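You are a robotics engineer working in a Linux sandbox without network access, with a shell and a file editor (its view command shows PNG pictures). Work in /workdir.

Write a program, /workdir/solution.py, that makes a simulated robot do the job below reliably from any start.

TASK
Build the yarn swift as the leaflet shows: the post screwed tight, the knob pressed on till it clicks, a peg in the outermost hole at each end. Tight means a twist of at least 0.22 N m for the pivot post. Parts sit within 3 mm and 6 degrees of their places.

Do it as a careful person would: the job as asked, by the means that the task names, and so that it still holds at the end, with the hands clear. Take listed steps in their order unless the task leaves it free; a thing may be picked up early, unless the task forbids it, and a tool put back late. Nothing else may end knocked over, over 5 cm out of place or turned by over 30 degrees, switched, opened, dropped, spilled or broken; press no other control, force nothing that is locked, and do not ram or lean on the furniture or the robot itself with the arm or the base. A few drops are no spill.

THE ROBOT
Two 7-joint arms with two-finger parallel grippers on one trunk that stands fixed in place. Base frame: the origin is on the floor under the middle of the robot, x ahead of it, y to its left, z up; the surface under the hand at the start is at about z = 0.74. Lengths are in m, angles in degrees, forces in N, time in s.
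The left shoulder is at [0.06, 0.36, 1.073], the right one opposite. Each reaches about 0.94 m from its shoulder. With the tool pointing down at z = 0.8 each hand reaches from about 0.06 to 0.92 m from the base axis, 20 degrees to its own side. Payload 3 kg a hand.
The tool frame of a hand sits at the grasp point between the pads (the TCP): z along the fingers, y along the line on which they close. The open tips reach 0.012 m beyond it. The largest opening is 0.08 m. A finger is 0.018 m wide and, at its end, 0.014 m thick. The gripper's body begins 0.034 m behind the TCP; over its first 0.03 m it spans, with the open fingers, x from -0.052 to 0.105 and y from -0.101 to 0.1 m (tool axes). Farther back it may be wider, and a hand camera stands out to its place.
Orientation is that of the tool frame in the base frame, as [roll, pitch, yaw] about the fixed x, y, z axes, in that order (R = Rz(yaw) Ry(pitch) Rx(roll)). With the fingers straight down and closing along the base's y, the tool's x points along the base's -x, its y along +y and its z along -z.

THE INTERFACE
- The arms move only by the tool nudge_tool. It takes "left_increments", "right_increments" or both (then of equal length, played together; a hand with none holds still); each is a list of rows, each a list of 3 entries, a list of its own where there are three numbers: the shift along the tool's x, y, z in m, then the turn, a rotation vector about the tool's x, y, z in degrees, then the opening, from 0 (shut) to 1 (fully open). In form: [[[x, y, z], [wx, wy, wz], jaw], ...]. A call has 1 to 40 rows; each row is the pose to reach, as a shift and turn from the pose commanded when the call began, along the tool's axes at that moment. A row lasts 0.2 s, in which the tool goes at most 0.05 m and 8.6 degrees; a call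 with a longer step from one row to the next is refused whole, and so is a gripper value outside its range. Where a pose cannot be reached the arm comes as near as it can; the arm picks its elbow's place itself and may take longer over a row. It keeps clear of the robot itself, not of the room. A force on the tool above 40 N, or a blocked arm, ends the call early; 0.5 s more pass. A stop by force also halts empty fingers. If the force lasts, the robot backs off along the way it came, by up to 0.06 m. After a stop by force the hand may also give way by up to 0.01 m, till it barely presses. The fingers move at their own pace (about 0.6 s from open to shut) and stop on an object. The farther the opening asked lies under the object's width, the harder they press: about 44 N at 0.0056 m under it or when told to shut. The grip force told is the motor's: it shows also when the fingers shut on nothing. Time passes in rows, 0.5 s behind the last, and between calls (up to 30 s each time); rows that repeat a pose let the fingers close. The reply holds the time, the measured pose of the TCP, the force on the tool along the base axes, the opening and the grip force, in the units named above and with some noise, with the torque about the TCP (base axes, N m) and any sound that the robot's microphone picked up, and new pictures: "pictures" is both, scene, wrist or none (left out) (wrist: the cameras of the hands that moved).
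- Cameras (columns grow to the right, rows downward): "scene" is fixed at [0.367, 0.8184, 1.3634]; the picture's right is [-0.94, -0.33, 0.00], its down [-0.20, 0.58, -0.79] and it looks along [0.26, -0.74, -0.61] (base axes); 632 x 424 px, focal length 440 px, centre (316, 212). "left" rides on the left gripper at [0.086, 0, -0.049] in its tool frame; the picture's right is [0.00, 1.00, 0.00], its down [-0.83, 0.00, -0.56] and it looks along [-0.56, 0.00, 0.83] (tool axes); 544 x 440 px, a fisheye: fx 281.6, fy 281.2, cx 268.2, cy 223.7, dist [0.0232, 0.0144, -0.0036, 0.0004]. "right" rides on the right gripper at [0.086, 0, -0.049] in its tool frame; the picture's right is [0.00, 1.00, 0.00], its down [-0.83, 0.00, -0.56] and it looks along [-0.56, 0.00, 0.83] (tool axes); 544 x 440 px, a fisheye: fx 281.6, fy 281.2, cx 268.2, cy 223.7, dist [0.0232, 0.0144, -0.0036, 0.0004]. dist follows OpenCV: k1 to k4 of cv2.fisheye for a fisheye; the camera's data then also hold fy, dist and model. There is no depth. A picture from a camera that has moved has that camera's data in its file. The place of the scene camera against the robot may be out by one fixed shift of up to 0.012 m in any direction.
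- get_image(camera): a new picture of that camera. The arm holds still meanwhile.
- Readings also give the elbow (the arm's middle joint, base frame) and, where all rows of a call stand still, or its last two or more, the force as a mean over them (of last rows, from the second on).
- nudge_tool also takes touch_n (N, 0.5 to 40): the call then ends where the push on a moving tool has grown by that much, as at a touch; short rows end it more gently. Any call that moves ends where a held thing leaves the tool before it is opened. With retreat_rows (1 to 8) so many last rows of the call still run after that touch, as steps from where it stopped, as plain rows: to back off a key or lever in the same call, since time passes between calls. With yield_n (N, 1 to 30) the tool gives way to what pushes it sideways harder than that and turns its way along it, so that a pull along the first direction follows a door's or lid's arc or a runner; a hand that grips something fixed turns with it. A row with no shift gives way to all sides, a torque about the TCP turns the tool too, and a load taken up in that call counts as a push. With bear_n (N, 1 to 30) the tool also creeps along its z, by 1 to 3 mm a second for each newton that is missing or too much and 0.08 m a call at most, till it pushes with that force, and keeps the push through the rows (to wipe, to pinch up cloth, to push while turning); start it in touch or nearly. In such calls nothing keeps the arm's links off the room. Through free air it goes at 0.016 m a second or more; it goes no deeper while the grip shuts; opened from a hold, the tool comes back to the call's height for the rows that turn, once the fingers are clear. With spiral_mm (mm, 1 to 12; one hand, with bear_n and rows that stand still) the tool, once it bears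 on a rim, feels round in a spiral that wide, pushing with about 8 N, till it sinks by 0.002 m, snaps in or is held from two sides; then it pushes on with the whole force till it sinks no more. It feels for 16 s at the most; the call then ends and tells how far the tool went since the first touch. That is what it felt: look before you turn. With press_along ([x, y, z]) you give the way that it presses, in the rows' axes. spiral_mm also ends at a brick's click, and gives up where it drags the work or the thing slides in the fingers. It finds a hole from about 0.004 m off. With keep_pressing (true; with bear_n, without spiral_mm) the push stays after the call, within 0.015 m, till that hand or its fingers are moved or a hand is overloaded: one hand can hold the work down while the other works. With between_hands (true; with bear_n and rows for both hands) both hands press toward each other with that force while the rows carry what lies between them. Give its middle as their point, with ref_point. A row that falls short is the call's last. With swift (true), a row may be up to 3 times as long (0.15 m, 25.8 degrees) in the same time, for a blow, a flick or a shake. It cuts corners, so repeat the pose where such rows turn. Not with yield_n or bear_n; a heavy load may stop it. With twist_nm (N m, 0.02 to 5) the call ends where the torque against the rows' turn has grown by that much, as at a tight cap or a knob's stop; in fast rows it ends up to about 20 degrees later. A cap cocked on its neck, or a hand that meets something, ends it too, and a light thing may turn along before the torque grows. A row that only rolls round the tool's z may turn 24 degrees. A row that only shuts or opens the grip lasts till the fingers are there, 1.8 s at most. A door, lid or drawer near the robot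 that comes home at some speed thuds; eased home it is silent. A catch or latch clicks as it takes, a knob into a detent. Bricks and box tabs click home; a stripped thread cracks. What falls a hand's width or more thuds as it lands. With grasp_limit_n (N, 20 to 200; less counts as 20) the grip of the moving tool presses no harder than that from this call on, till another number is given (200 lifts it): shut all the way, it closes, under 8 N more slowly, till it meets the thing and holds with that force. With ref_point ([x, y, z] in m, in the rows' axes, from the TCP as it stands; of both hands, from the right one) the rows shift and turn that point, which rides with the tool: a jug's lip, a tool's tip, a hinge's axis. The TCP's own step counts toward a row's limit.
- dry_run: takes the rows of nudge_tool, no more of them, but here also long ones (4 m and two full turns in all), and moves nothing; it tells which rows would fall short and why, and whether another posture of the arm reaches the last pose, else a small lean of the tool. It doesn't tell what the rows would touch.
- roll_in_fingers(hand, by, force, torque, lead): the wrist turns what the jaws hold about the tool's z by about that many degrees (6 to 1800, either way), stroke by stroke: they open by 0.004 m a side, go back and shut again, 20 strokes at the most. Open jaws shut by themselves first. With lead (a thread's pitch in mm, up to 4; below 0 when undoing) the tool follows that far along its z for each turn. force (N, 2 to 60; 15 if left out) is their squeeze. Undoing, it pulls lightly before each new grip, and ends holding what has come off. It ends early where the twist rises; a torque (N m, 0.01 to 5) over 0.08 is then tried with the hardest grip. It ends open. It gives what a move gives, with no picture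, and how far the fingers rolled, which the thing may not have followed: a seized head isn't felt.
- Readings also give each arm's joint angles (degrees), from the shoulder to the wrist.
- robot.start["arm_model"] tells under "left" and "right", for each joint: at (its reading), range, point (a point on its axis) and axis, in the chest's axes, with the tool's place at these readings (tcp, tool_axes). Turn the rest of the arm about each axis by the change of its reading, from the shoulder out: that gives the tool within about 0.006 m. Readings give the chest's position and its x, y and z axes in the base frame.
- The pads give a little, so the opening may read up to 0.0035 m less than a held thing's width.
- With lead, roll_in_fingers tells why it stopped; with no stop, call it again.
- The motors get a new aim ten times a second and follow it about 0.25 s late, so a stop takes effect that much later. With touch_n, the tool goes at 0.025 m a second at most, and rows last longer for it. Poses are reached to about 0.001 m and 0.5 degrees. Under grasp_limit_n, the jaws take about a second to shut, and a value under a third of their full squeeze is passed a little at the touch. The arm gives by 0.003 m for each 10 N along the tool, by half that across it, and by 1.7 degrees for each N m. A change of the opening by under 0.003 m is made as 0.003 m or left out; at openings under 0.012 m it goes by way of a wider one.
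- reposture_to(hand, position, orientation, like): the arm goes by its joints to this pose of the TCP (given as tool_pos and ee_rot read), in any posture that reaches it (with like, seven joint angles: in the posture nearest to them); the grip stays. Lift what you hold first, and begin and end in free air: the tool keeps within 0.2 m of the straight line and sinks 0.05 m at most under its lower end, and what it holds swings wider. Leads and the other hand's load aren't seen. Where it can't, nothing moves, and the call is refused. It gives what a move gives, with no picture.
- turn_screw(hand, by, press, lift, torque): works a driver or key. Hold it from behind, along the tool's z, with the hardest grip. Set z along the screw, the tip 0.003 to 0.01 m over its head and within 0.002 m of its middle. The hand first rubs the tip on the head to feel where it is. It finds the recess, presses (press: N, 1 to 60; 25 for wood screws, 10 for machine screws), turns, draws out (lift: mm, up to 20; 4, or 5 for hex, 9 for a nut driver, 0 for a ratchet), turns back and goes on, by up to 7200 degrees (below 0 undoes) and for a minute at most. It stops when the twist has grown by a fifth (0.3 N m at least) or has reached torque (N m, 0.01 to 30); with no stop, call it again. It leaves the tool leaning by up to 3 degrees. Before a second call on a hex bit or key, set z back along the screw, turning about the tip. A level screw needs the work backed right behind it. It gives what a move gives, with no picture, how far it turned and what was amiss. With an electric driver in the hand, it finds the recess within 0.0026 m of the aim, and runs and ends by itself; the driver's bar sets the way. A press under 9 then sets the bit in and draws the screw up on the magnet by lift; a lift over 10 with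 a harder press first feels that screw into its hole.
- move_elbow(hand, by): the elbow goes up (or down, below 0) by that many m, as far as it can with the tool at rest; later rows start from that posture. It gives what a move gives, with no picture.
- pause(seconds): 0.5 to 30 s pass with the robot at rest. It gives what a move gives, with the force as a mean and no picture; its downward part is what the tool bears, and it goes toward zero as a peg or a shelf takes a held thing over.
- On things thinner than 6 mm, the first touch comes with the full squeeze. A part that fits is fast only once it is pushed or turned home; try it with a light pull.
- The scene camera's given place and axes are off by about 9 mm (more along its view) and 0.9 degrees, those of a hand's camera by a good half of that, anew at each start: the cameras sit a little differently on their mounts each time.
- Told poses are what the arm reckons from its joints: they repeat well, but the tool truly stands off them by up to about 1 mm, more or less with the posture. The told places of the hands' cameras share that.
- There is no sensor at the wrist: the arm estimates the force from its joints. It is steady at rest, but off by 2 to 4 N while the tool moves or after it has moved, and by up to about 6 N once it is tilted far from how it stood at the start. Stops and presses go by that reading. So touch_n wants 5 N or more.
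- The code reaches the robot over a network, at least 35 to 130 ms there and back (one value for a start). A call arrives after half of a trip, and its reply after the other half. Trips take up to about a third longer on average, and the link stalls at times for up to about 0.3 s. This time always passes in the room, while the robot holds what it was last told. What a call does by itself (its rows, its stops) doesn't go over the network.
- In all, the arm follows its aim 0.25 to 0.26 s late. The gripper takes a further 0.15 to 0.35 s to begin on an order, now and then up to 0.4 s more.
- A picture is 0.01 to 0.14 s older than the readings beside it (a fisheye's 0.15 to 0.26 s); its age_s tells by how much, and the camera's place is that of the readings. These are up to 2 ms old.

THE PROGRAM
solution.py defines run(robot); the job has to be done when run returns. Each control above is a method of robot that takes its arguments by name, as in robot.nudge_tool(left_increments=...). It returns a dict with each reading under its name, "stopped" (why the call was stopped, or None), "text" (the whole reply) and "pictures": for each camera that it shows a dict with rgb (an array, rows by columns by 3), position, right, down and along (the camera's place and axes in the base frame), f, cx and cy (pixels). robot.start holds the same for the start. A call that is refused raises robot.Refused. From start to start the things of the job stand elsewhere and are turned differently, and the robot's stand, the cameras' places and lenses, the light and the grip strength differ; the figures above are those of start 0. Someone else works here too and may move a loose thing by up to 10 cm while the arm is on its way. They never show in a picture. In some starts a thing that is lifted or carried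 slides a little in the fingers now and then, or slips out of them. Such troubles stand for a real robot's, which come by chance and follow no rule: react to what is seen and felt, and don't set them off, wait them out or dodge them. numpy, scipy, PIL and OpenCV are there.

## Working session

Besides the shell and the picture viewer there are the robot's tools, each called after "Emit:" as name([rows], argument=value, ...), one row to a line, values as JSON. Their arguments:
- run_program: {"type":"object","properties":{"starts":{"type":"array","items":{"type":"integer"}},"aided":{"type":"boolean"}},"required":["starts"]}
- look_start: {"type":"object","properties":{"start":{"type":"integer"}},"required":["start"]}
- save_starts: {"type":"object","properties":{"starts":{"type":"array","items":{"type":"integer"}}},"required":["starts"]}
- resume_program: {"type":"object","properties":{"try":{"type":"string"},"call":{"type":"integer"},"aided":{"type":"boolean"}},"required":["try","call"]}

Start 0 reads:
t: 0.0
left_tool_pos: [0.5661, 0.1895, 1.0417]
left_ee_rot: [180.0, 0.0, -180.0]
left_ft_force: [0.0, 0.0, 0.0]
left_wrist_torque: [0.0, 0.0, 0.0]
left_opening: 0.08
left_grip_force: 0.1
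left_joint angles: [13.1, -0.6, 5.5, 123.8, 0.1, 56.8, 18.5]
left_elbow: [0.135, 0.3338, 1.3899]
right_tool_pos: [0.4973, -0.3236, 0.9909]
right_ee_rot: [-180.0, 0.0, -180.0]
right_ft_force: [0.0, 0.0, 0.0]
right_wrist_torque: [0.0, 0.0, 0.0]
right_opening: 0.08
right_grip_force: 0.0
right_joint angles: [0.1, -12.2, 4.7, 145.2, 1.4, 47.1, 3.8]
right_elbow: [0.0731, -0.3532, 1.3991]
chest position: [0.0001, 0.0001, 1.0731]
chest axes: [[1.0, -0.0002, 0.0], [0.0002, 1.0, 0.0], [0.0, 0.0, 1.0]]
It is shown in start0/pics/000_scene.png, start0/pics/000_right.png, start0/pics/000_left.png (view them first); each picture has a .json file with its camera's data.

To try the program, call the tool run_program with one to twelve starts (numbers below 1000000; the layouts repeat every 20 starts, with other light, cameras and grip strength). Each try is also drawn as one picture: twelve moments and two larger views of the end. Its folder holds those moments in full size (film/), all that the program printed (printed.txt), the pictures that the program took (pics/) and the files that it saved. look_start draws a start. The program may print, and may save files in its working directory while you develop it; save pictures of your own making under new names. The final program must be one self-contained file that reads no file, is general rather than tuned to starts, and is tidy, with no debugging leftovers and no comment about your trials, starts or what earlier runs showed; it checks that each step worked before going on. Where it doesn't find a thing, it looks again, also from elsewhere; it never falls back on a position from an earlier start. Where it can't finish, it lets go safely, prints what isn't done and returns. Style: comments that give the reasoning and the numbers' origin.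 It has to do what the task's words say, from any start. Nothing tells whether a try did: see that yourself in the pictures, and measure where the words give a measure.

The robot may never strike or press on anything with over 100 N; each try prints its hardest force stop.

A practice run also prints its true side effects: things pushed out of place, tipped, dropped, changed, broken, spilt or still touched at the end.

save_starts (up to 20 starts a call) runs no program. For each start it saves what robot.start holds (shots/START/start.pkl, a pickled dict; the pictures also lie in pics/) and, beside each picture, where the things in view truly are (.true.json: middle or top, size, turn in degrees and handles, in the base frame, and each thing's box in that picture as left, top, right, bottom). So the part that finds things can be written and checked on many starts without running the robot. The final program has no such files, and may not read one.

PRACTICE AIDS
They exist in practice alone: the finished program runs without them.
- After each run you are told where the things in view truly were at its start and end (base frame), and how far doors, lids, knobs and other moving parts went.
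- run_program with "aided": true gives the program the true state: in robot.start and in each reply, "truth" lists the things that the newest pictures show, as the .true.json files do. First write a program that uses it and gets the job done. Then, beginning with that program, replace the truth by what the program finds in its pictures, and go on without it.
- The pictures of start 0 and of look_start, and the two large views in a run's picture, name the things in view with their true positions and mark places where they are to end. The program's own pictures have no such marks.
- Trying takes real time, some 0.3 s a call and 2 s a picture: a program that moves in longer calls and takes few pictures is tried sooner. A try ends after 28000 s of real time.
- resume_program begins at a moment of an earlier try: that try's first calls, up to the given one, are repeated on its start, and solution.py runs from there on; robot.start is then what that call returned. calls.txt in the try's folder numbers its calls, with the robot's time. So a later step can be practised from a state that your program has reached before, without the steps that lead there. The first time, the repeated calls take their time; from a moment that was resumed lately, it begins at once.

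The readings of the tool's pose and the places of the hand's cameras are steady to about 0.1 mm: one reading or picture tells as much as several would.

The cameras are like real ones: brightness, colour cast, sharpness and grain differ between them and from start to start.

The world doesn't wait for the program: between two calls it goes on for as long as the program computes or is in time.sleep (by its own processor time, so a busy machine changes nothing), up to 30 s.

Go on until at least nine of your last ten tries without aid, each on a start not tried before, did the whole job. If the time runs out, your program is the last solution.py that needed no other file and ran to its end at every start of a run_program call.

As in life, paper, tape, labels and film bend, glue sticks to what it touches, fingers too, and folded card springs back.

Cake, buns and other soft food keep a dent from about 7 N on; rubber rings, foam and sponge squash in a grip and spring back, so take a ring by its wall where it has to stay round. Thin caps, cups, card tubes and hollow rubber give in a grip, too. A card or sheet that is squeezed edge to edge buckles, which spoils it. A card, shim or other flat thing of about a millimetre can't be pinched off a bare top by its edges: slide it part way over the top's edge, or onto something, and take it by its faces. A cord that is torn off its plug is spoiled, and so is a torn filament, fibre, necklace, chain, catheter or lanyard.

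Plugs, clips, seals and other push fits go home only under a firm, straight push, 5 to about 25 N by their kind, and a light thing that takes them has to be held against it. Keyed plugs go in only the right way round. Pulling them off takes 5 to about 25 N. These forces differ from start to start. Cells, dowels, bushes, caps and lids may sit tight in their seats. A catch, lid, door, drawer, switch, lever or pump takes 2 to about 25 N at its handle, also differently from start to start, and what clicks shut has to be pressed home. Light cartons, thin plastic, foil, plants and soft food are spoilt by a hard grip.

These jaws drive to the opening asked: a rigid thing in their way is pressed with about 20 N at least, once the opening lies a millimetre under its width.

```bash
cd /workdir; ls -laR . | head -50; cat start0/pics/*.json; nproc; free -g; python3 -c "import cv2, numpy, scipy; print(cv2.__version__, numpy.__version__, scipy.__version__)"
```

```text
.:
total 16
drwxr-xr-x  4 agent agent 4096 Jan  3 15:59 .
drwxr-xr-x 22 root  root  4096 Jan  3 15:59 ..
drwxr-xr-x  2 agent agent 4096 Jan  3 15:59 pics
drwxr-xr-x  3 agent agent 4096 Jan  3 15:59 start0

./pics:
total 8
drwxr-xr-x 2 agent agent 4096 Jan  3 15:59 .
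drwxr-xr-x 4 agent agent 4096 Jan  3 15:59 ..

./start0:
total 12
drwxr-xr-x 3 agent agent 4096 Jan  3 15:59 .
drwxr-xr-x 4 agent agent 4096 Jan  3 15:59 ..
drwxr-xr-x 2 agent agent 4096 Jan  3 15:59 pics

./start0/pics:
total 1120
drwxr-xr-x 2 agent agent   4096 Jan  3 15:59 .
drwxr-xr-x 3 agent agent   4096 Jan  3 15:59 ..
-rw-r--r-- 1 agent agent    270 Jan  1  1970 000_left.json
-rw-r--r-- 1 agent agent 327957 Jan  1  1970 000_left.png
-rw-r--r-- 1 agent agent    271 Jan  1  1970 000_right.json
-rw-r--r-- 1 agent agent 360329 Jan  1  1970 000_right.png
-rw-r--r-- 1 agent agent    194 Jan  1  1970 000_scene.json
-rw-r--r-- 1 agent agent 433622 Jan  1  1970 000_scene.png
{"position": [0.481, 0.19, 1.0902], "right": [0.0016, 1.0, -0.0003], "down": [0.8273, -0.0012, 0.5617], "along": [0.5617, -0.0011, -0.8273], "f": 281.6, "cx": 268.2, "cy": 223.7, "fy": 281.2, "dist": [0.0232, 0.0144, -0.0036, 0.0004], "model": "fisheye", "age_s": 0.236}{"position": [0.4115, -0.3225, 1.0401], "right": [0.0016, 1.0, 0.0004], "down": [0.8277, -0.0016, 0.5612], "along": [0.5612, -0.0006, -0.8277], "f": 281.6, "cx": 268.2, "cy": 223.7, "fy": 281.2, "dist": [0.0232, 0.0144, -0.0036, 0.0004], "model": "fisheye", "age_s": 0.2}{"position": [0.367, 0.8184, 1.3634], "right": [-0.9426, -0.334, 0.0], "down": [-0.205, 0.5785, -0.7895], "along": [0.2637, -0.7441, -0.6138], "f": 440.1, "cx": 316.0, "cy": 212.0, "age_s": 0.1}2
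               total        used        free      shared  buff/cache   available
Mem:               3           0           3           0           0           3
Swap:              0           0           0
4.12.0 2.3.5 1.16.1
```

View /workdir/start0/pics/000_scene.png

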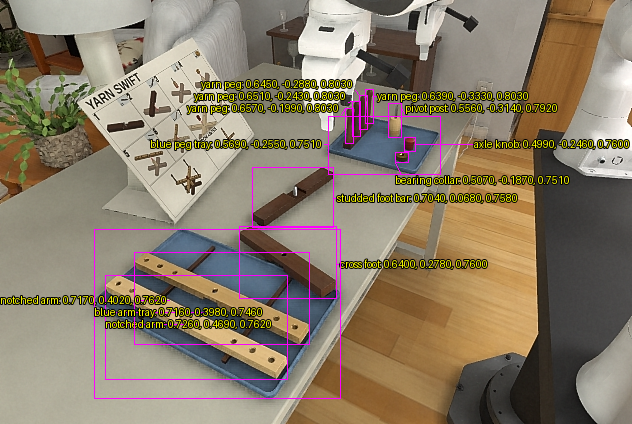

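View /workdir/start0/pics/000_right.png

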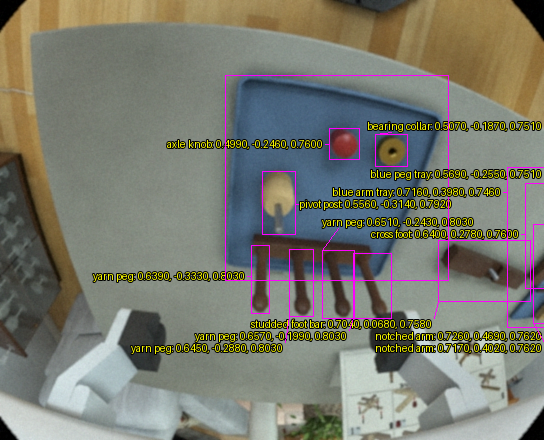

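View /workdir/start0/pics/000_left.png

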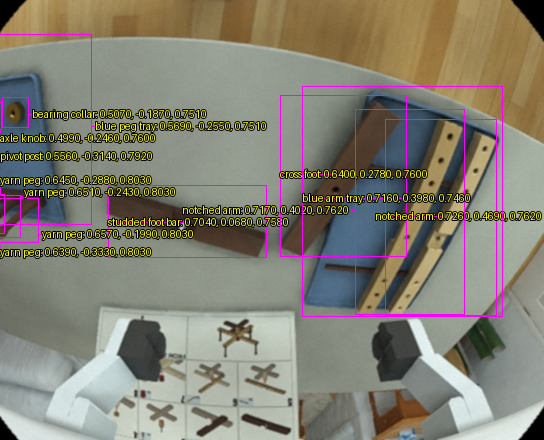

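Emit:
save_starts(starts=[0,1,2,3,4,5,6,7,8,9,10,11,12,13,14,15,16,17,18,19])

```text
shots/0: start.pkl, pics/000_scene.true.json, pics/000_right.true.json, pics/000_left.true.json
shots/1: start.pkl, pics/000_scene.true.json, pics/000_right.true.json, pics/000_left.true.json
shots/2: start.pkl, pics/000_scene.true.json, pics/000_right.true.json, pics/000_left.true.json
shots/3: start.pkl, pics/000_scene.true.json, pics/000_right.true.json, pics/000_left.true.json
shots/4: start.pkl, pics/000_scene.true.json, pics/000_right.true.json, pics/000_left.true.json
shots/5: start.pkl, pics/000_scene.true.json, pics/000_right.true.json, pics/000_left.true.json
shots/6: start.pkl, pics/000_scene.true.json, pics/000_right.true.json, pics/000_left.true.json
shots/7: start.pkl, pics/000_scene.true.json, pics/000_right.true.json, pics/000_left.true.json
shots/8: start.pkl, pics/000_scene.true.json, pics/000_right.true.json, pics/000_left.true.json
shots/9: start.pkl, pics/000_scene.true.json, pics/000_right.true.json, pics/000_left.true.json
shots/10: start.pkl, pics/000_scene.true.json, pics/000_right.true.json, pics/000_left.true.json
shots/11: start.pkl, pics/000_scene.true.json, pics/000_right.true.json, pics/000_left.true.json
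shots/12: start.pkl, pics/000_scene.true.json, pics/000_right.true.json, pics/000_left.true.json
shots/13: start.pkl, pics/000_scene.true.json, pics/000_right.true.json, pics/000_left.true.json
shots/14: start.pkl, pics/000_scene.true.json, pics/000_right.true.json, pics/000_left.true.json
shots/15: start.pkl, pics/000_scene.true.json, pics/000_right.true.json, pics/000_left.true.json
shots/16: start.pkl, pics/000_scene.true.json, pics/000_right.true.json, pics/000_left.true.json
shots/17: start.pkl, pics/000_scene.true.json, pics/000_right.true.json, pics/000_left.true.json
shots/18: start.pkl, pics/000_scene.true.json, pics/000_right.true.json, pics/000_left.true.json
shots/19: start.pkl, pics/000_scene.true.json, pics/000_right.true.json, pics/000_left.true.json
```

Emit:
look_start(start=1)

```text
t: 0.0
left_tool_pos: [0.5381, 0.0144, 1.0417]
left_ee_rot: [180.0, 0.0, 180.0]
left_ft_force: [0.0, 0.0, 0.0]
left_wrist_torque: [0.0, 0.0, 0.0]
left_opening: 0.0799
left_grip_force: 0.2
left_joint angles: [29.5, 8.7, 6.6, 111.9, -1.2, 59.5, 36.7]
left_elbow: [0.1679, 0.288, 1.3729]
right_tool_pos: [0.3964, -0.3752, 1.0855]
right_ee_rot: [-180.0, 0.0, 180.0]
right_ft_force: [0.0, 0.0, 0.0]
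right_wrist_torque: [0.0, 0.0, 0.0]
right_opening: 0.0799
right_grip_force: 0.1
right_joint angles: [-1.0, -39.3, -1.4, 152.8, -1.0, 66.5, -1.7]
right_elbow: [-0.076, -0.3599, 1.37]
chest position: [0.0, -0.0001, 1.0731]
chest axes: [[1.0, 0.0, 0.0], [0.0, 1.0, 0.0], [0.0, 0.0, 1.0]]
pictures: runs/002_start1/pics/000_scene.png, runs/002_start1/pics/000_right.png, runs/002_start1/pics/000_left.png
```

```bash
cd /workdir; cat shots/0/pics/000_scene.true.json; echo; python3 -c "
import pickle
s=pickle.load(open('shots/0/start.pkl','rb'))
for k,v in s.items():
    if k=='pictures':
        for c,p in v.items(): print(c,{a:(b.shape if hasattr(b,'shape') else b) for a,b in p.items()})
    else: print(k,':',v)
"; ls shots/0/pics
```

```text
{"time_s": 0.0, "things": [{"name": "studded foot bar", "centre": [0.704, 0.068, 0.758], "size": [0.242, 0.036, 0.037], "yaw": -109.0, "tilt": 0, "foot_top_z": [0.74, 0.777], "box": [252, 167, 333, 227]}, {"name": "cross foot", "centre": [0.64, 0.278, 0.76], "size": [0.242, 0.036, 0.023], "yaw": -25.0, "tilt": 6, "foot_top_z": [0.739, 0.78], "box": [239, 226, 336, 298]}, {"name": "bearing collar", "centre": [0.507, -0.187, 0.751], "size": [0.032, 0.032, 0.012], "yaw": -97.0, "tilt": 0, "foot_top_z": [0.745, 0.757], "box": [395, 152, 408, 162]}, {"name": "notched arm", "centre": [0.726, 0.469, 0.762], "size": [0.36, 0.03, 0.018], "yaw": -8.0, "tilt": 0, "foot_top_z": [0.753, 0.771], "box": [105, 275, 287, 379]}, {"name": "notched arm", "centre": [0.717, 0.402, 0.762], "size": [0.36, 0.03, 0.018], "yaw": -8.0, "tilt": 180, "foot_top_z": [0.753, 0.771], "box": [134, 252, 309, 344]}, {"name": "yarn peg", "centre": [0.657, -0.199, 0.803], "size": [0.018, 0.018, 0.112], "yaw": -97.0, "tilt": 0, "foot_top_z": [0.747, 0.859], "box": [345, 108, 353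, 143]}, {"name": "yarn peg", "centre": [0.651, -0.243, 0.803], "size": [0.018, 0.018, 0.112], "yaw": -97.0, "tilt": 0, "foot_top_z": [0.747, 0.859], "box": [352, 101, 360, 136]}, {"name": "yarn peg", "centre": [0.645, -0.288, 0.803], "size": [0.018, 0.018, 0.112], "yaw": -97.0, "tilt": 0, "foot_top_z": [0.747, 0.859], "box": [359, 95, 367, 129]}, {"name": "yarn peg", "centre": [0.639, -0.333, 0.803], "size": [0.018, 0.018, 0.112], "yaw": -97.0, "tilt": 0, "foot_top_z": [0.747, 0.859], "box": [365, 89, 373, 123]}, {"name": "pivot post", "centre": [0.556, -0.314, 0.792], "size": [0.034, 0.034, 0.094], "yaw": -97.0, "tilt": 0, "foot_top_z": [0.745, 0.839], "box": [388, 103, 401, 137]}, {"name": "axle knob", "centre": [0.499, -0.246, 0.76], "size": [0.028, 0.028, 0.031], "yaw": -97.0, "tilt": 0, "foot_top_z": [0.745, 0.776], "box": [404, 137, 415, 151]}, {"name": "blue peg tray", "centre": [0.569, -0.255, 0.751], "size": [0.23, 0.25, 0.023], "yaw": -97.0, "tilt": 0, "foot_top_z": [0.74, 0.763], "box": [328, 116, 440, 174]}, {"name": "blue arm tray", "centre": [0.716, 0.398, 0.746], "size": [0.23, 0.38, 0.013], "yaw": -98.0, "tilt": 0, "foot_top_z": [0.74, 0.753], "box": [94, 229, 340, 398]}]}
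stopped : None
text : t: 0.0
left_tool_pos: [0.5661, 0.1895, 1.0417]
left_ee_rot: [180.0, 0.0, -180.0]
left_ft_force: [0.0, 0.0, 0.0]
left_wrist_torque: [0.0, 0.0, 0.0]
left_opening: 0.08
left_grip_force: 0.1
left_joint angles: [13.1, -0.6, 5.5, 123.8, 0.1, 56.8, 18.5]
left_elbow: [0.135, 0.3338, 1.3899]
right_tool_pos: [0.4973, -0.3236, 0.9909]
right_ee_rot: [-180.0, 0.0, -180.0]
right_ft_force: [0.0, 0.0, 0.0]
right_wrist_torque: [0.0, 0.0, 0.0]
right_opening: 0.08
right_grip_force: 0.0
right_joint angles: [0.1, -12.2, 4.7, 145.2, 1.4, 47.1, 3.8]
right_elbow: [0.0731, -0.3532, 1.3991]
chest position: [0.0001, 0.0001, 1.0731]
chest axes: [[1.0, -0.0002, 0.0], [0.0002, 1.0, 0.0], [0.0, 0.0, 1.0]]
t : 0.0
left_tool_pos : [0.5661, 0.1895, 1.0417]
left_ee_rot : [180.0, 0.0, -180.0]
left_ft_force : [0.0, 0.0, 0.0]
left_wrist_torque : [0.0, 0.0, 0.0]
left_opening : 0.08
left_grip_force : 0.1
left_joint angles : [13.1, -0.6, 5.5, 123.8, 0.1, 56.8, 18.5]
left_elbow : [0.135, 0.3338, 1.3899]
right_tool_pos : [0.4973, -0.3236, 0.9909]
right_ee_rot : [-180.0, 0.0, -180.0]
right_ft_force : [0.0, 0.0, 0.0]
right_wrist_torque : [0.0, 0.0, 0.0]
right_opening : 0.08
right_grip_force : 0.0
right_joint angles : [0.1, -12.2, 4.7, 145.2, 1.4, 47.1, 3.8]
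right_elbow : [0.0731, -0.3532, 1.3991]
chest position : [0.0001, 0.0001, 1.0731]
chest axes : [[1.0, -0.0002, 0.0], [0.0002, 1.0, 0.0], [0.0, 0.0, 1.0]]
scene {'position': (3,), 'right': (3,), 'down': (3,), 'along': (3,), 'f': 440.1, 'cx': 316.0, 'cy': 212.0, 'age_s': 0.1, 'rgb': (424, 632, 3)}
right {'position': (3,), 'right': (3,), 'down': (3,), 'along': (3,), 'f': 281.6, 'cx': 268.2, 'cy': 223.7, 'fy': 281.2, 'dist': (4,), 'model': 'fisheye', 'age_s': 0.2, 'rgb': (440, 544, 3)}
left {'position': (3,), 'right': (3,), 'down': (3,), 'along': (3,), 'f': 281.6, 'cx': 268.2, 'cy': 223.7, 'fy': 281.2, 'dist': (4,), 'model': 'fisheye', 'age_s': 0.236, 'rgb': (440, 544, 3)}
arm_model : {'left': {'at': [13.05, -0.58, 5.52, 123.77, 0.07, 56.79, 18.5], 'range': [[-164.0, 164.0], [-99.0, 99.0], [-164.0, 164.0], [6.0, 174.0], [-164.0, 164.0], [-33.0, 179.0], [-209.0, 119.0]], 'point': [[0.06, 0.36, 0.0], [0.06, 0.36, 0.0], [0.0569, 0.3607, 0.316], [0.1351, 0.3345, 0.3168], [0.4826, 0.2179, 0.1757], [0.4826, 0.2179, 0.1757], [0.566, 0.1899, 0.0687]], 'axis': [[0.0, 0.0, -1.0], [0.2258, 0.9742, 0.0], [0.0099, -0.0023, -0.9999], [0.3185, 0.9479, 0.001], [-0.7935, 0.266, 0.5474], [0.3178, 0.9482, 0.0], [-0.0004, 0.0002, 1.0]], 'slides': [False, False, False, False, False, False, False], 'tcp': [0.5661, 0.1899, -0.0313], 'tool_axes': [[-1.0, 0.0006, -0.0004], [0.0006, 1.0, -0.0002], [0.0004, -0.0002, -1.0]]}, 'right': {'at': [0.1, -12.25, 4.7, 145.17, 1.39, 47.06, 3.78], 'range': [[-164.0, 164.0], [-99.0, 99.0], [-164.0, 164.0], [6.0, 174.0], [-164.0, 164.0], [-33.0, 179.0], [-209.0, 119.0]], 'point': [[0.06, -0.36, 0.0], [0.06, -0.36, 0.0], [-0.007, -0.3601, 0.3088], [0.0733, -0.3532, 0.3263], [0.4097, -0.3291, 0.1249], [0.4097, -0.3291, 0.1249], [0.4975, -0.3234, 0.0179]], 'axis': [[0.0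, 0.0, 1.0], [-0.0018, 1.0, 0.0], [-0.2121, -0.0004, 0.9772], [-0.0817, 0.9965, -0.0174], [0.7303, 0.048, -0.6814], [-0.0653, 0.9979, 0.0004], [-0.0002, 0.0004, -1.0]], 'slides': [False, False, False, False, False, False, False], 'tcp': [0.4975, -0.3233, -0.0821], 'tool_axes': [[-1.0, 0.0006, 0.0002], [0.0006, 1.0, 0.0004], [-0.0002, 0.0004, -1.0]]}}
000_left.json
000_left.png
000_left.true.json
000_right.json
000_right.png
000_right.true.json
000_scene.json
000_scene.png
000_scene.true.json
```

View /workdir/runs/002_start1/pics/000_scene.png

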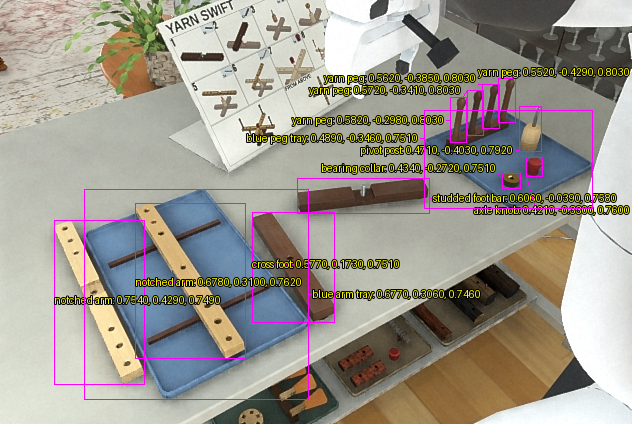

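```bash
cd /workdir; python3 -c "
import json,pickle
for i in range(20):
    th={}
    for c in ['scene','left','right']:
        d=json.load(open(f'shots/{i}/pics/000_{c}.true.json'))
        for t in d['things']:
            th[(t['name'],tuple(t['centre']))]=t
    s=pickle.load(open(f'shots/{i}/start.pkl','rb'))
    print('---',i,s['left_tool_pos'],s['right_tool_pos'],s['pictures']['scene']['position'].round(2))
    for t in th.values():
        if t['name']=='yarn peg': 
            print('   peg',t['centre'],t['tilt'],end='');continue
        print('  ',t['name'],t['centre'],t['size'] if i<1 else '',t['yaw'],t['tilt'],t['foot_top_z'])
"

```

```text
--- 0 [0.5661, 0.1895, 1.0417] [0.4973, -0.3236, 0.9909] [0.37 0.82 1.36]
   studded foot bar [0.704, 0.068, 0.758] [0.242, 0.036, 0.037] -109.0 0 [0.74, 0.777]
   cross foot [0.64, 0.278, 0.76] [0.242, 0.036, 0.023] -25.0 6 [0.739, 0.78]
   bearing collar [0.507, -0.187, 0.751] [0.032, 0.032, 0.012] -97.0 0 [0.745, 0.757]
   notched arm [0.726, 0.469, 0.762] [0.36, 0.03, 0.018] -8.0 0 [0.753, 0.771]
   notched arm [0.717, 0.402, 0.762] [0.36, 0.03, 0.018] -8.0 180 [0.753, 0.771]
   peg [0.657, -0.199, 0.803] 0   peg [0.651, -0.243, 0.803] 0   peg [0.645, -0.288, 0.803] 0   peg [0.639, -0.333, 0.803] 0   pivot post [0.556, -0.314, 0.792] [0.034, 0.034, 0.094] -97.0 0 [0.745, 0.839]
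   axle knob [0.499, -0.246, 0.76] [0.028, 0.028, 0.031] -97.0 0 [0.745, 0.776]
   blue peg tray [0.569, -0.255, 0.751] [0.23, 0.25, 0.023] -97.0 0 [0.74, 0.763]
   blue arm tray [0.716, 0.398, 0.746] [0.23, 0.38, 0.013] -98.0 0 [0.74, 0.753]
--- 1 [0.5381, 0.0144, 1.0417] [0.3964, -0.3752, 1.0855] [0.07 0.62 1.45]
   studded foot bar [0.606, -0.039, 0.758]  -125.0 0 [0.74, 0.777]
   cross foot [0.577, 0.173, 0.751]  -19.0 0 [0.74, 0.763]
   bearing collar [0.434, -0.272, 0.751]  -103.0 0 [0.745, 0.757]
   notched arm [0.754, 0.429, 0.749]  -13.0 0 [0.74, 0.758]
   notched arm [0.678, 0.31, 0.762]  -13.0 180 [0.753, 0.771]
   peg [0.582, -0.298, 0.803] 0   peg [0.572, -0.341, 0.803] 0   peg [0.562, -0.385, 0.803] 0   peg [0.552, -0.429, 0.803] 0   pivot post [0.471, -0.403, 0.792]  -103.0 0 [0.745, 0.839]
   axle knob [0.421, -0.33, 0.76]  -103.0 0 [0.745, 0.776]
   blue peg tray [0.489, -0.346, 0.751]  -103.0 0 [0.74, 0.763]
   blue arm tray [0.677, 0.306, 0.746]  -103.0 0 [0.74, 0.753]
--- 2 [0.6148, 0.1244, 1.0279] [0.5112, -0.3744, 1.0227] [0.05 1.37 1.88]
   studded foot bar [0.583, 0.006, 0.758]  -111.0 0 [0.74, 0.777]
   cross foot [0.458, 0.194, 0.759]  -93.0 4 [0.74, 0.779]
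   bearing collar [0.414, -0.24, 0.751]  -74.0 0 [0.745, 0.757]
   notched arm [0.592, 0.493, 0.749]  -6.0 0 [0.74, 0.758]
   notched arm [0.562, 0.337, 0.762]  -6.0 180 [0.753, 0.771]
   peg [0.556, -0.191, 0.803] 0   peg [0.569, -0.234, 0.803] 0   peg [0.581, -0.277, 0.803] 0   peg [0.594, -0.321, 0.803] 0   pivot post [0.51, -0.337, 0.792]  -74.0 0 [0.745, 0.839]
   axle knob [0.431, -0.298, 0.76]  -74.0 0 [0.745, 0.776]
   blue peg tray [0.498, -0.278, 0.751]  -74.0 0 [0.74, 0.763]
   blue arm tray [0.562, 0.333, 0.746]  -96.0 0 [0.74, 0.753]
   yarn swift leaflet [0.919, 0.003, 0.873]  -90.0 0 [0.74, 1.005]
--- 3 [0.5942, 0.0097, 0.9902] [0.4254, -0.4341, 1.0229] [-0.27 -0.88  2.18]
   studded foot bar [0.526, -0.093, 0.758]  -87.0 0 [0.74, 0.777]
   cross foot [0.688, 0.007, 0.759]  99.0 4 [0.74, 0.779]
   bearing collar [0.384, -0.412, 0.751]  -83.0 0 [0.745, 0.757]
   notched arm [0.613, 0.271, 0.762]  -15.0 0 [0.753, 0.771]
   notched arm [0.599, 0.173, 0.762]  -9.0 180 [0.753, 0.771]
   peg [0.532, -0.386, 0.803] 0   peg [0.537, -0.431, 0.803] 0   peg [0.543, -0.475, 0.803] 0   peg [0.549, -0.52, 0.803] 0   pivot post [0.463, -0.523, 0.792]  -83.0 0 [0.745, 0.839]
   axle knob [0.391, -0.472, 0.76]  -83.0 0 [0.745, 0.776]
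   blue peg tray [0.461, -0.463, 0.751]  -83.0 0 [0.74, 0.763]
   blue arm tray [0.598, 0.169, 0.746]  -99.0 0 [0.74, 0.753]
   yarn swift leaflet [0.907, -0.163, 0.873]  -90.0 0 [0.74, 1.005]
--- 4 [0.6599, 0.2301, 0.9953] [0.6025, -0.3423, 1.0862] [0.12 0.02 2.14]
   studded foot bar [0.681, 0.049, 0.758]  -86.0 0 [0.74, 0.777]
   cross foot [0.624, 0.317, 0.764]  15.0 0 [0.753, 0.776]
   bearing collar [0.606, -0.2, 0.751]  -79.0 0 [0.745, 0.757]
   notched arm [0.566, 0.577, 0.758]  -148.0 6 [0.74, 0.777]
   notched arm [0.622, 0.436, 0.762]  6.0 180 [0.753, 0.771]
   peg [0.752, -0.164, 0.803] 0   peg [0.761, -0.208, 0.803] 0   peg [0.769, -0.252, 0.803] 0   peg [0.778, -0.296, 0.803] 0   pivot post [0.693, -0.305, 0.792]  -79.0 0 [0.745, 0.839]
   axle knob [0.618, -0.259, 0.76]  -79.0 0 [0.745, 0.776]
   blue arm tray [0.623, 0.432, 0.746]  -84.0 0 [0.74, 0.753]
   blue peg tray [0.687, -0.245, 0.751]  -79.0 0 [0.74, 0.763]
   yarn swift leaflet [1.009, 0.098, 0.873]  -88.0 0 [0.74, 1.005]
--- 5 [0.6833, 0.1051, 1.0696] [0.4089, -0.3108, 1.0923] [0.44 1.07 1.59]
   studded foot bar [0.568, -0.068, 0.758]  -110.0 0 [0.74, 0.777]
   cross foot [0.527, 0.163, 0.751]  -20.0 0 [0.74, 0.763]
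   bearing collar [0.429, -0.306, 0.751]  -105.0 0 [0.745, 0.757]
   notched arm [0.709, 0.375, 0.762]  -17.0 0 [0.753, 0.771]
   notched arm [0.689, 0.31, 0.762]  -17.0 180 [0.753, 0.771]
   peg [0.576, -0.338, 0.803] 0   peg [0.564, -0.382, 0.803] 0   peg [0.552, -0.425, 0.803] 0   peg [0.541, -0.469, 0.803] 0   pivot post [0.46, -0.439, 0.792]  -105.0 0 [0.745, 0.839]
   axle knob [0.413, -0.364, 0.76]  -105.0 0 [0.745, 0.776]
   blue peg tray [0.481, -0.383, 0.751]  -105.0 0 [0.74, 0.763]
   blue arm tray [0.687, 0.306, 0.746]  -107.0 0 [0.74, 0.753]
   yarn swift leaflet [0.903, -0.118, 0.873]  -105.0 0 [0.74, 1.005]
--- 6 [0.4056, 0.064, 1.0706] [0.496, -0.4877, 1.0551] [ 0.07 -0.69  1.47]
   studded foot bar [0.52, 0.018, 0.758]  -94.0 0 [0.74, 0.777]
   cross foot [0.36, 0.021, 0.751]  68.0 0 [0.74, 0.763]
   bearing collar [0.383, -0.312, 0.751]  -85.0 0 [0.745, 0.757]
   notched arm [0.492, 0.383, 0.762]  7.0 0 [0.753, 0.771]
   notched arm [0.5, 0.316, 0.762]  7.0 180 [0.753, 0.771]
   peg [0.531, -0.291, 0.803] 0   peg [0.535, -0.336, 0.803] 0   peg [0.539, -0.381, 0.803] 0   peg [0.543, -0.426, 0.803] 0   pivot post [0.458, -0.426, 0.792]  -85.0 0 [0.745, 0.839]
   axle knob [0.388, -0.372, 0.76]  -85.0 0 [0.745, 0.776]
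   blue peg tray [0.458, -0.366, 0.751]  -85.0 0 [0.74, 0.763]
   blue arm tray [0.5, 0.312, 0.746]  -83.0 0 [0.74, 0.753]
--- 7 [0.5822, 0.2457, 1.0914] [0.521, -0.3055, 0.9983] [0.21 1.09 1.85]
   studded foot bar [0.606, 0.12, 0.758]  -97.0 0 [0.74, 0.777]
   cross foot [0.649, 0.328, 0.758]  7.0 29 [0.739, 0.777]
   bearing collar [0.477, -0.149, 0.751]  -100.0 0 [0.745, 0.757]
   notched arm [0.533, 0.622, 0.757]  -15.0 6 [0.74, 0.774]
   notched arm [0.567, 0.465, 0.762]  3.0 180 [0.753, 0.771]
   peg [0.627, -0.166, 0.803] 0   peg [0.619, -0.211, 0.803] 0   peg [0.612, -0.255, 0.803] 0   peg [0.604, -0.299, 0.803] 0   pivot post [0.522, -0.278, 0.792]  -100.0 0 [0.745, 0.839]
   axle knob [0.467, -0.208, 0.76]  -100.0 0 [0.745, 0.776]
   blue peg tray [0.537, -0.22, 0.751]  -100.0 0 [0.74, 0.763]
   blue arm tray [0.567, 0.461, 0.746]  -87.0 0 [0.74, 0.753]
   yarn swift leaflet [0.932, 0.138, 0.873]  -96.0 0 [0.74, 1.005]
--- 8 [0.635, 0.2187, 1.0494] [0.5062, -0.2443, 1.0674] [0.3  1.14 1.68]
   studded foot bar [0.586, 0.071, 0.758]  -102.0 0 [0.74, 0.777]
   cross foot [0.502, 0.177, 0.751]  -75.0 0 [0.74, 0.763]
   bearing collar [0.44, -0.188, 0.751]  -104.0 0 [0.745, 0.757]
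   notched arm [0.681, 0.511, 0.762]  151.0 10 [0.74, 0.783]
   notched arm [0.63, 0.404, 0.762]  -10.0 180 [0.753, 0.771]
   peg [0.588, -0.217, 0.803] 0   peg [0.577, -0.261, 0.803] 0   peg [0.566, -0.304, 0.803] 0   peg [0.555, -0.348, 0.803] 0   pivot post [0.474, -0.32, 0.792]  -104.0 0 [0.745, 0.839]
   axle knob [0.426, -0.246, 0.76]  -104.0 0 [0.745, 0.776]
   blue peg tray [0.494, -0.263, 0.751]  -104.0 0 [0.74, 0.763]
   blue arm tray [0.629, 0.4, 0.746]  -100.0 0 [0.74, 0.753]
   yarn swift leaflet [0.907, -0.024, 0.873]  -102.0 0 [0.74, 1.005]
--- 9 [0.5128, 0.2057, 1.0275] [0.5814, -0.2585, 1.0762] [ 0.17 -0.12  1.76]
   studded foot bar [0.479, 0.105, 0.758]  -101.0 0 [0.74, 0.777]
   cross foot [0.458, 0.303, 0.764]  -159.0 0 [0.753, 0.776]
   bearing collar [0.419, -0.184, 0.751]  -75.0 0 [0.745, 0.757]
   notched arm [0.431, 0.525, 0.749]  -164.0 0 [0.74, 0.758]
   notched arm [0.449, 0.396, 0.762]  15.0 180 [0.753, 0.771]
   peg [0.562, -0.139, 0.803] 0   peg [0.573, -0.182, 0.803] 0   peg [0.585, -0.226, 0.803] 0   peg [0.596, -0.269, 0.803] 0   pivot post [0.512, -0.284, 0.792]  -75.0 0 [0.745, 0.839]
   axle knob [0.434, -0.242, 0.76]  -75.0 0 [0.745, 0.776]
   blue peg tray [0.502, -0.224, 0.751]  -75.0 0 [0.74, 0.763]
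   blue arm tray [0.45, 0.392, 0.746]  -75.0 0 [0.74, 0.753]
   yarn swift leaflet [0.832, 0.134, 0.873]  -79.0 0 [0.74, 1.005]
--- 10 [0.5316, 0.2135, 1.0902] [0.4728, -0.2559, 1.0634] [0.78 0.72 1.48]
   studded foot bar [0.734, 0.08, 0.758]  -106.0 0 [0.74, 0.777]
   cross foot [0.68, 0.186, 0.758]  -101.0 3 [0.74, 0.777]
   bearing collar [0.559, -0.191, 0.751]  -117.0 0 [0.745, 0.757]
   notched arm [0.857, 0.333, 0.762]  -10.0 0 [0.753, 0.771]
   notched arm [0.819, 0.398, 0.762]  -7.0 180 [0.753, 0.771]
   peg [0.696, -0.252, 0.803] 0   peg [0.676, -0.292, 0.803] 0   peg [0.656, -0.332, 0.803] 0   peg [0.636, -0.372, 0.803] 0   pivot post [0.563, -0.327, 0.792]  -117.0 0 [0.745, 0.839]
   axle knob [0.532, -0.244, 0.76]  -117.0 0 [0.745, 0.776]
   blue peg tray [0.595, -0.276, 0.751]  -117.0 0 [0.74, 0.763]
--- 11 [0.5183, 0.1416, 1.0894] [0.5673, -0.3474, 0.9969] [0.06 0.73 1.38]
   studded foot bar [0.645, 0.054, 0.758]  -121.0 0 [0.74, 0.777]
   cross foot [0.779, 0.078, 0.751]  66.0 0 [0.74, 0.763]
   bearing collar [0.496, -0.172, 0.751]  -131.0 0 [0.745, 0.757]
   notched arm [0.761, 0.499, 0.749]  -9.0 0 [0.74, 0.758]
   notched arm [0.695, 0.357, 0.762]  -14.0 180 [0.753, 0.771]
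   peg [0.614, -0.264, 0.803] 0   peg [0.585, -0.298, 0.803] 0   peg [0.555, -0.332, 0.803] 0   peg [0.526, -0.366, 0.803] 0   pivot post [0.467, -0.305, 0.792]  -131.0 0 [0.745, 0.839]
   axle knob [0.457, -0.217, 0.76]  -131.0 0 [0.745, 0.776]
   blue peg tray [0.51, -0.263, 0.751]  -131.0 0 [0.74, 0.763]
   blue arm tray [0.694, 0.353, 0.746]  -104.0 0 [0.74, 0.753]
--- 12 [0.5266, 0.1497, 1.0641] [0.5305, -0.2978, 1.0617] [0.01 0.69 1.51]
   studded foot bar [0.552, 0.051, 0.758]  -74.0 0 [0.74, 0.777]
   cross foot [0.666, 0.145, 0.751]  -85.0 0 [0.74, 0.763]
   bearing collar [0.452, -0.244, 0.751]  -62.0 0 [0.745, 0.757]
   notched arm [0.6, 0.555, 0.757]  -20.0 7 [0.74, 0.775]
   notched arm [0.576, 0.406, 0.762]  0.0 180 [0.753, 0.771]
   peg [0.581, -0.167, 0.803] 0   peg [0.602, -0.206, 0.803] 0   peg [0.623, -0.246, 0.803] 0   peg [0.644, -0.286, 0.803] 0   pivot post [0.566, -0.319, 0.792]  -62.0 0 [0.745, 0.839]
   axle knob [0.48, -0.297, 0.76]  -62.0 0 [0.745, 0.776]
   blue peg tray [0.542, -0.264, 0.751]  -62.0 0 [0.74, 0.763]
   blue arm tray [0.576, 0.402, 0.746]  -90.0 0 [0.74, 0.753]
--- 13 [0.4085, 0.0366, 1.0484] [0.5094, -0.3696, 1.0119] [-0.11 -0.61  1.94]
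   studded foot bar [0.479, 0.033, 0.758]  -88.0 0 [0.74, 0.777]
   cross foot [0.363, 0.001, 0.751]  69.0 0 [0.74, 0.763]
   bearing collar [0.381, -0.324, 0.751]  -68.0 0 [0.745, 0.757]
   notched arm [0.391, 0.486, 0.759]  151.0 6 [0.74, 0.779]
   notched arm [0.457, 0.351, 0.762]  2.0 180 [0.753, 0.771]
   peg [0.516, -0.26, 0.803] 0   peg [0.534, -0.302, 0.803] 0   peg [0.551, -0.344, 0.803] 0   peg [0.568, -0.385, 0.803] 0   pivot post [0.486, -0.411, 0.792]  -68.0 0 [0.745, 0.839]
   axle knob [0.403, -0.38, 0.76]  -68.0 0 [0.745, 0.776]
   blue peg tray [0.468, -0.353, 0.751]  -68.0 0 [0.74, 0.763]
   blue arm tray [0.457, 0.347, 0.746]  -88.0 0 [0.74, 0.753]
--- 14 [0.5998, 0.2361, 0.983] [0.5708, -0.2571, 1.0595] [-0.09 -0.2   1.4 ]
   studded foot bar [0.613, 0.071, 0.758]  -100.0 0 [0.74, 0.777]
   cross foot [0.611, 0.324, 0.762]  144.0 0 [0.75, 0.773]
   bearing collar [0.473, -0.174, 0.751]  -98.0 0 [0.745, 0.757]
   notched arm [0.736, 0.469, 0.762]  -22.0 0 [0.753, 0.771]
   notched arm [0.711, 0.405, 0.762]  -22.0 180 [0.753, 0.771]
   peg [0.623, -0.186, 0.803] 0   peg [0.617, -0.231, 0.803] 0   peg [0.611, -0.275, 0.803] 0   peg [0.605, -0.32, 0.803] 0   pivot post [0.522, -0.301, 0.792]  -98.0 0 [0.745, 0.839]
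   axle knob [0.465, -0.233, 0.76]  -98.0 0 [0.745, 0.776]
   blue arm tray [0.709, 0.402, 0.746]  -112.0 0 [0.74, 0.753]
   blue peg tray [0.535, -0.242, 0.751]  -98.0 0 [0.74, 0.763]
--- 15 [0.6459, 0.0347, 1.0676] [0.4949, -0.319, 1.022] [0.14 0.72 1.4 ]
   studded foot bar [0.55, 0.009, 0.758]  -83.0 0 [0.74, 0.777]
   cross foot [0.518, 0.231, 0.761]  -21.0 12 [0.739, 0.783]
   bearing collar [0.344, -0.296, 0.751]  -74.0 0 [0.745, 0.757]
   notched arm [0.619, 0.413, 0.762]  -6.0 0 [0.753, 0.771]
   notched arm [0.612, 0.345, 0.762]  -6.0 180 [0.753, 0.771]
   peg [0.486, -0.248, 0.803] 0   peg [0.498, -0.292, 0.803] 0   peg [0.51, -0.335, 0.803] 0   peg [0.523, -0.378, 0.803] 0   pivot post [0.439, -0.394, 0.792]  -74.0 0 [0.745, 0.839]
   axle knob [0.36, -0.354, 0.76]  -74.0 0 [0.745, 0.776]
   blue peg tray [0.427, -0.335, 0.751]  -74.0 0 [0.74, 0.763]
   yarn swift leaflet [0.896, -0.053, 0.873]  -101.0 0 [0.74, 1.005]
   blue arm tray [0.611, 0.341, 0.746]  -96.0 0 [0.74, 0.753]
--- 16 [0.5378, 0.1581, 1.0051] [0.4735, -0.3546, 1.0577] [0.16 0.75 1.47]
   studded foot bar [0.564, 0.057, 0.758]  -101.0 0 [0.74, 0.777]
   cross foot [0.7, 0.256, 0.763]  9.0 6 [0.746, 0.779]
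   bearing collar [0.451, -0.235, 0.751]  -80.0 0 [0.745, 0.757]
   notched arm [0.616, 0.511, 0.758]  164.0 12 [0.74, 0.775]
   notched arm [0.64, 0.374, 0.762]  -8.0 180 [0.753, 0.771]
   peg [0.598, -0.202, 0.803] 0   peg [0.606, -0.246, 0.803] 0   peg [0.614, -0.29, 0.803] 0   peg [0.621, -0.334, 0.803] 0   pivot post [0.536, -0.342, 0.792]  -80.0 0 [0.745, 0.839]
   axle knob [0.462, -0.294, 0.76]  -80.0 0 [0.745, 0.776]
   blue peg tray [0.531, -0.282, 0.751]  -80.0 0 [0.74, 0.763]
   blue arm tray [0.639, 0.37, 0.746]  -98.0 0 [0.74, 0.753]
--- 17 [0.5884, 0.1878, 0.9845] [0.4863, -0.2922, 0.9883] [0.45 0.93 1.42]
   studded foot bar [0.733, -0.009, 0.758]  -118.0 0 [0.74, 0.777]
   cross foot [0.636, 0.162, 0.759]  91.0 4 [0.74, 0.778]
   bearing collar [0.49, -0.211, 0.751]  -93.0 0 [0.745, 0.757]
   notched arm [0.821, 0.5, 0.758]  134.0 5 [0.74, 0.776]
   notched arm [0.785, 0.342, 0.762]  -14.0 180 [0.753, 0.771]
   peg [0.64, -0.21, 0.803] 0   peg [0.638, -0.255, 0.803] 0   peg [0.636, -0.3, 0.803] 0   peg [0.634, -0.345, 0.803] 0   pivot post [0.549, -0.334, 0.792]  -93.0 0 [0.745, 0.839]
   axle knob [0.487, -0.271, 0.76]  -93.0 0 [0.745, 0.776]
   blue peg tray [0.557, -0.274, 0.751]  -93.0 0 [0.74, 0.763]
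   blue arm tray [0.784, 0.338, 0.746]  -104.0 0 [0.74, 0.753]
--- 18 [0.6262, 0.1382, 1.0029] [0.5044, -0.361, 0.9965] [0.37 0.08 1.85]
   studded foot bar [0.631, 0.016, 0.758]  -79.0 0 [0.74, 0.777]
   cross foot [0.661, 0.541, 0.756]  171.0 18 [0.739, 0.772]
   bearing collar [0.415, -0.213, 0.751]  -85.0 0 [0.745, 0.757]
   notched arm [0.707, 0.471, 0.762]  -9.0 0 [0.753, 0.771]
   notched arm [0.697, 0.404, 0.762]  -9.0 180 [0.753, 0.771]
   peg [0.564, -0.194, 0.803] 0   peg [0.568, -0.239, 0.803] 0   peg [0.571, -0.283, 0.803] 0   peg [0.575, -0.328, 0.803] 0   pivot post [0.49, -0.328, 0.792]  -85.0 0 [0.745, 0.839]
   axle knob [0.42, -0.273, 0.76]  -85.0 0 [0.745, 0.776]
   blue peg tray [0.49, -0.267, 0.751]  -85.0 0 [0.74, 0.763]
   blue arm tray [0.696, 0.4, 0.746]  -99.0 0 [0.74, 0.753]
   yarn swift leaflet [0.942, -0.023, 0.873]  -97.0 0 [0.74, 1.005]
--- 19 [0.5909, 0.1633, 1.0809] [0.5915, -0.2159, 1.0558] [0.21 0.85 1.47]
   studded foot bar [0.57, 0.127, 0.758]  -61.0 0 [0.74, 0.777]
   cross foot [0.418, 0.2, 0.759]  -68.0 4 [0.74, 0.778]
   bearing collar [0.516, -0.205, 0.751]  -49.0 0 [0.745, 0.757]
   notched arm [0.425, 0.568, 0.749]  19.0 0 [0.74, 0.758]
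   notched arm [0.472, 0.395, 0.762]  23.0 180 [0.753, 0.771]
   peg [0.625, -0.102, 0.803] 0   peg [0.654, -0.136, 0.803] 0   peg [0.683, -0.17, 0.803] 0   peg [0.713, -0.204, 0.803] 0   pivot post [0.643, -0.254, 0.792]  -49.0 0 [0.745, 0.839]
   axle knob [0.555, -0.25, 0.76]  -49.0 0 [0.745, 0.776]
   blue peg tray [0.608, -0.205, 0.751]  -49.0 0 [0.74, 0.763]
   yarn swift leaflet [0.904, 0.202, 0.873]  -79.0 0 [0.74, 1.005]
   blue arm tray [0.473, 0.391, 0.746]  -67.0 0 [0.74, 0.753]
```

```bash
cd /workdir; mkdir -p v; python3 -c "
from PIL import Image
import pickle
for k in range(2):
    im=Image.new('RGB',(632*3,424*4))
    for j in range(10):
        i=k*10+j
        s=pickle.load(open(f'shots/{i}/start.pkl','rb'))
        im.paste(Image.fromarray(s['pictures']['scene']['rgb']),((j%3)*632,(j//3)*424))
    im.save(f'v/m{k}.png')
"

```

```text
(no output)
```

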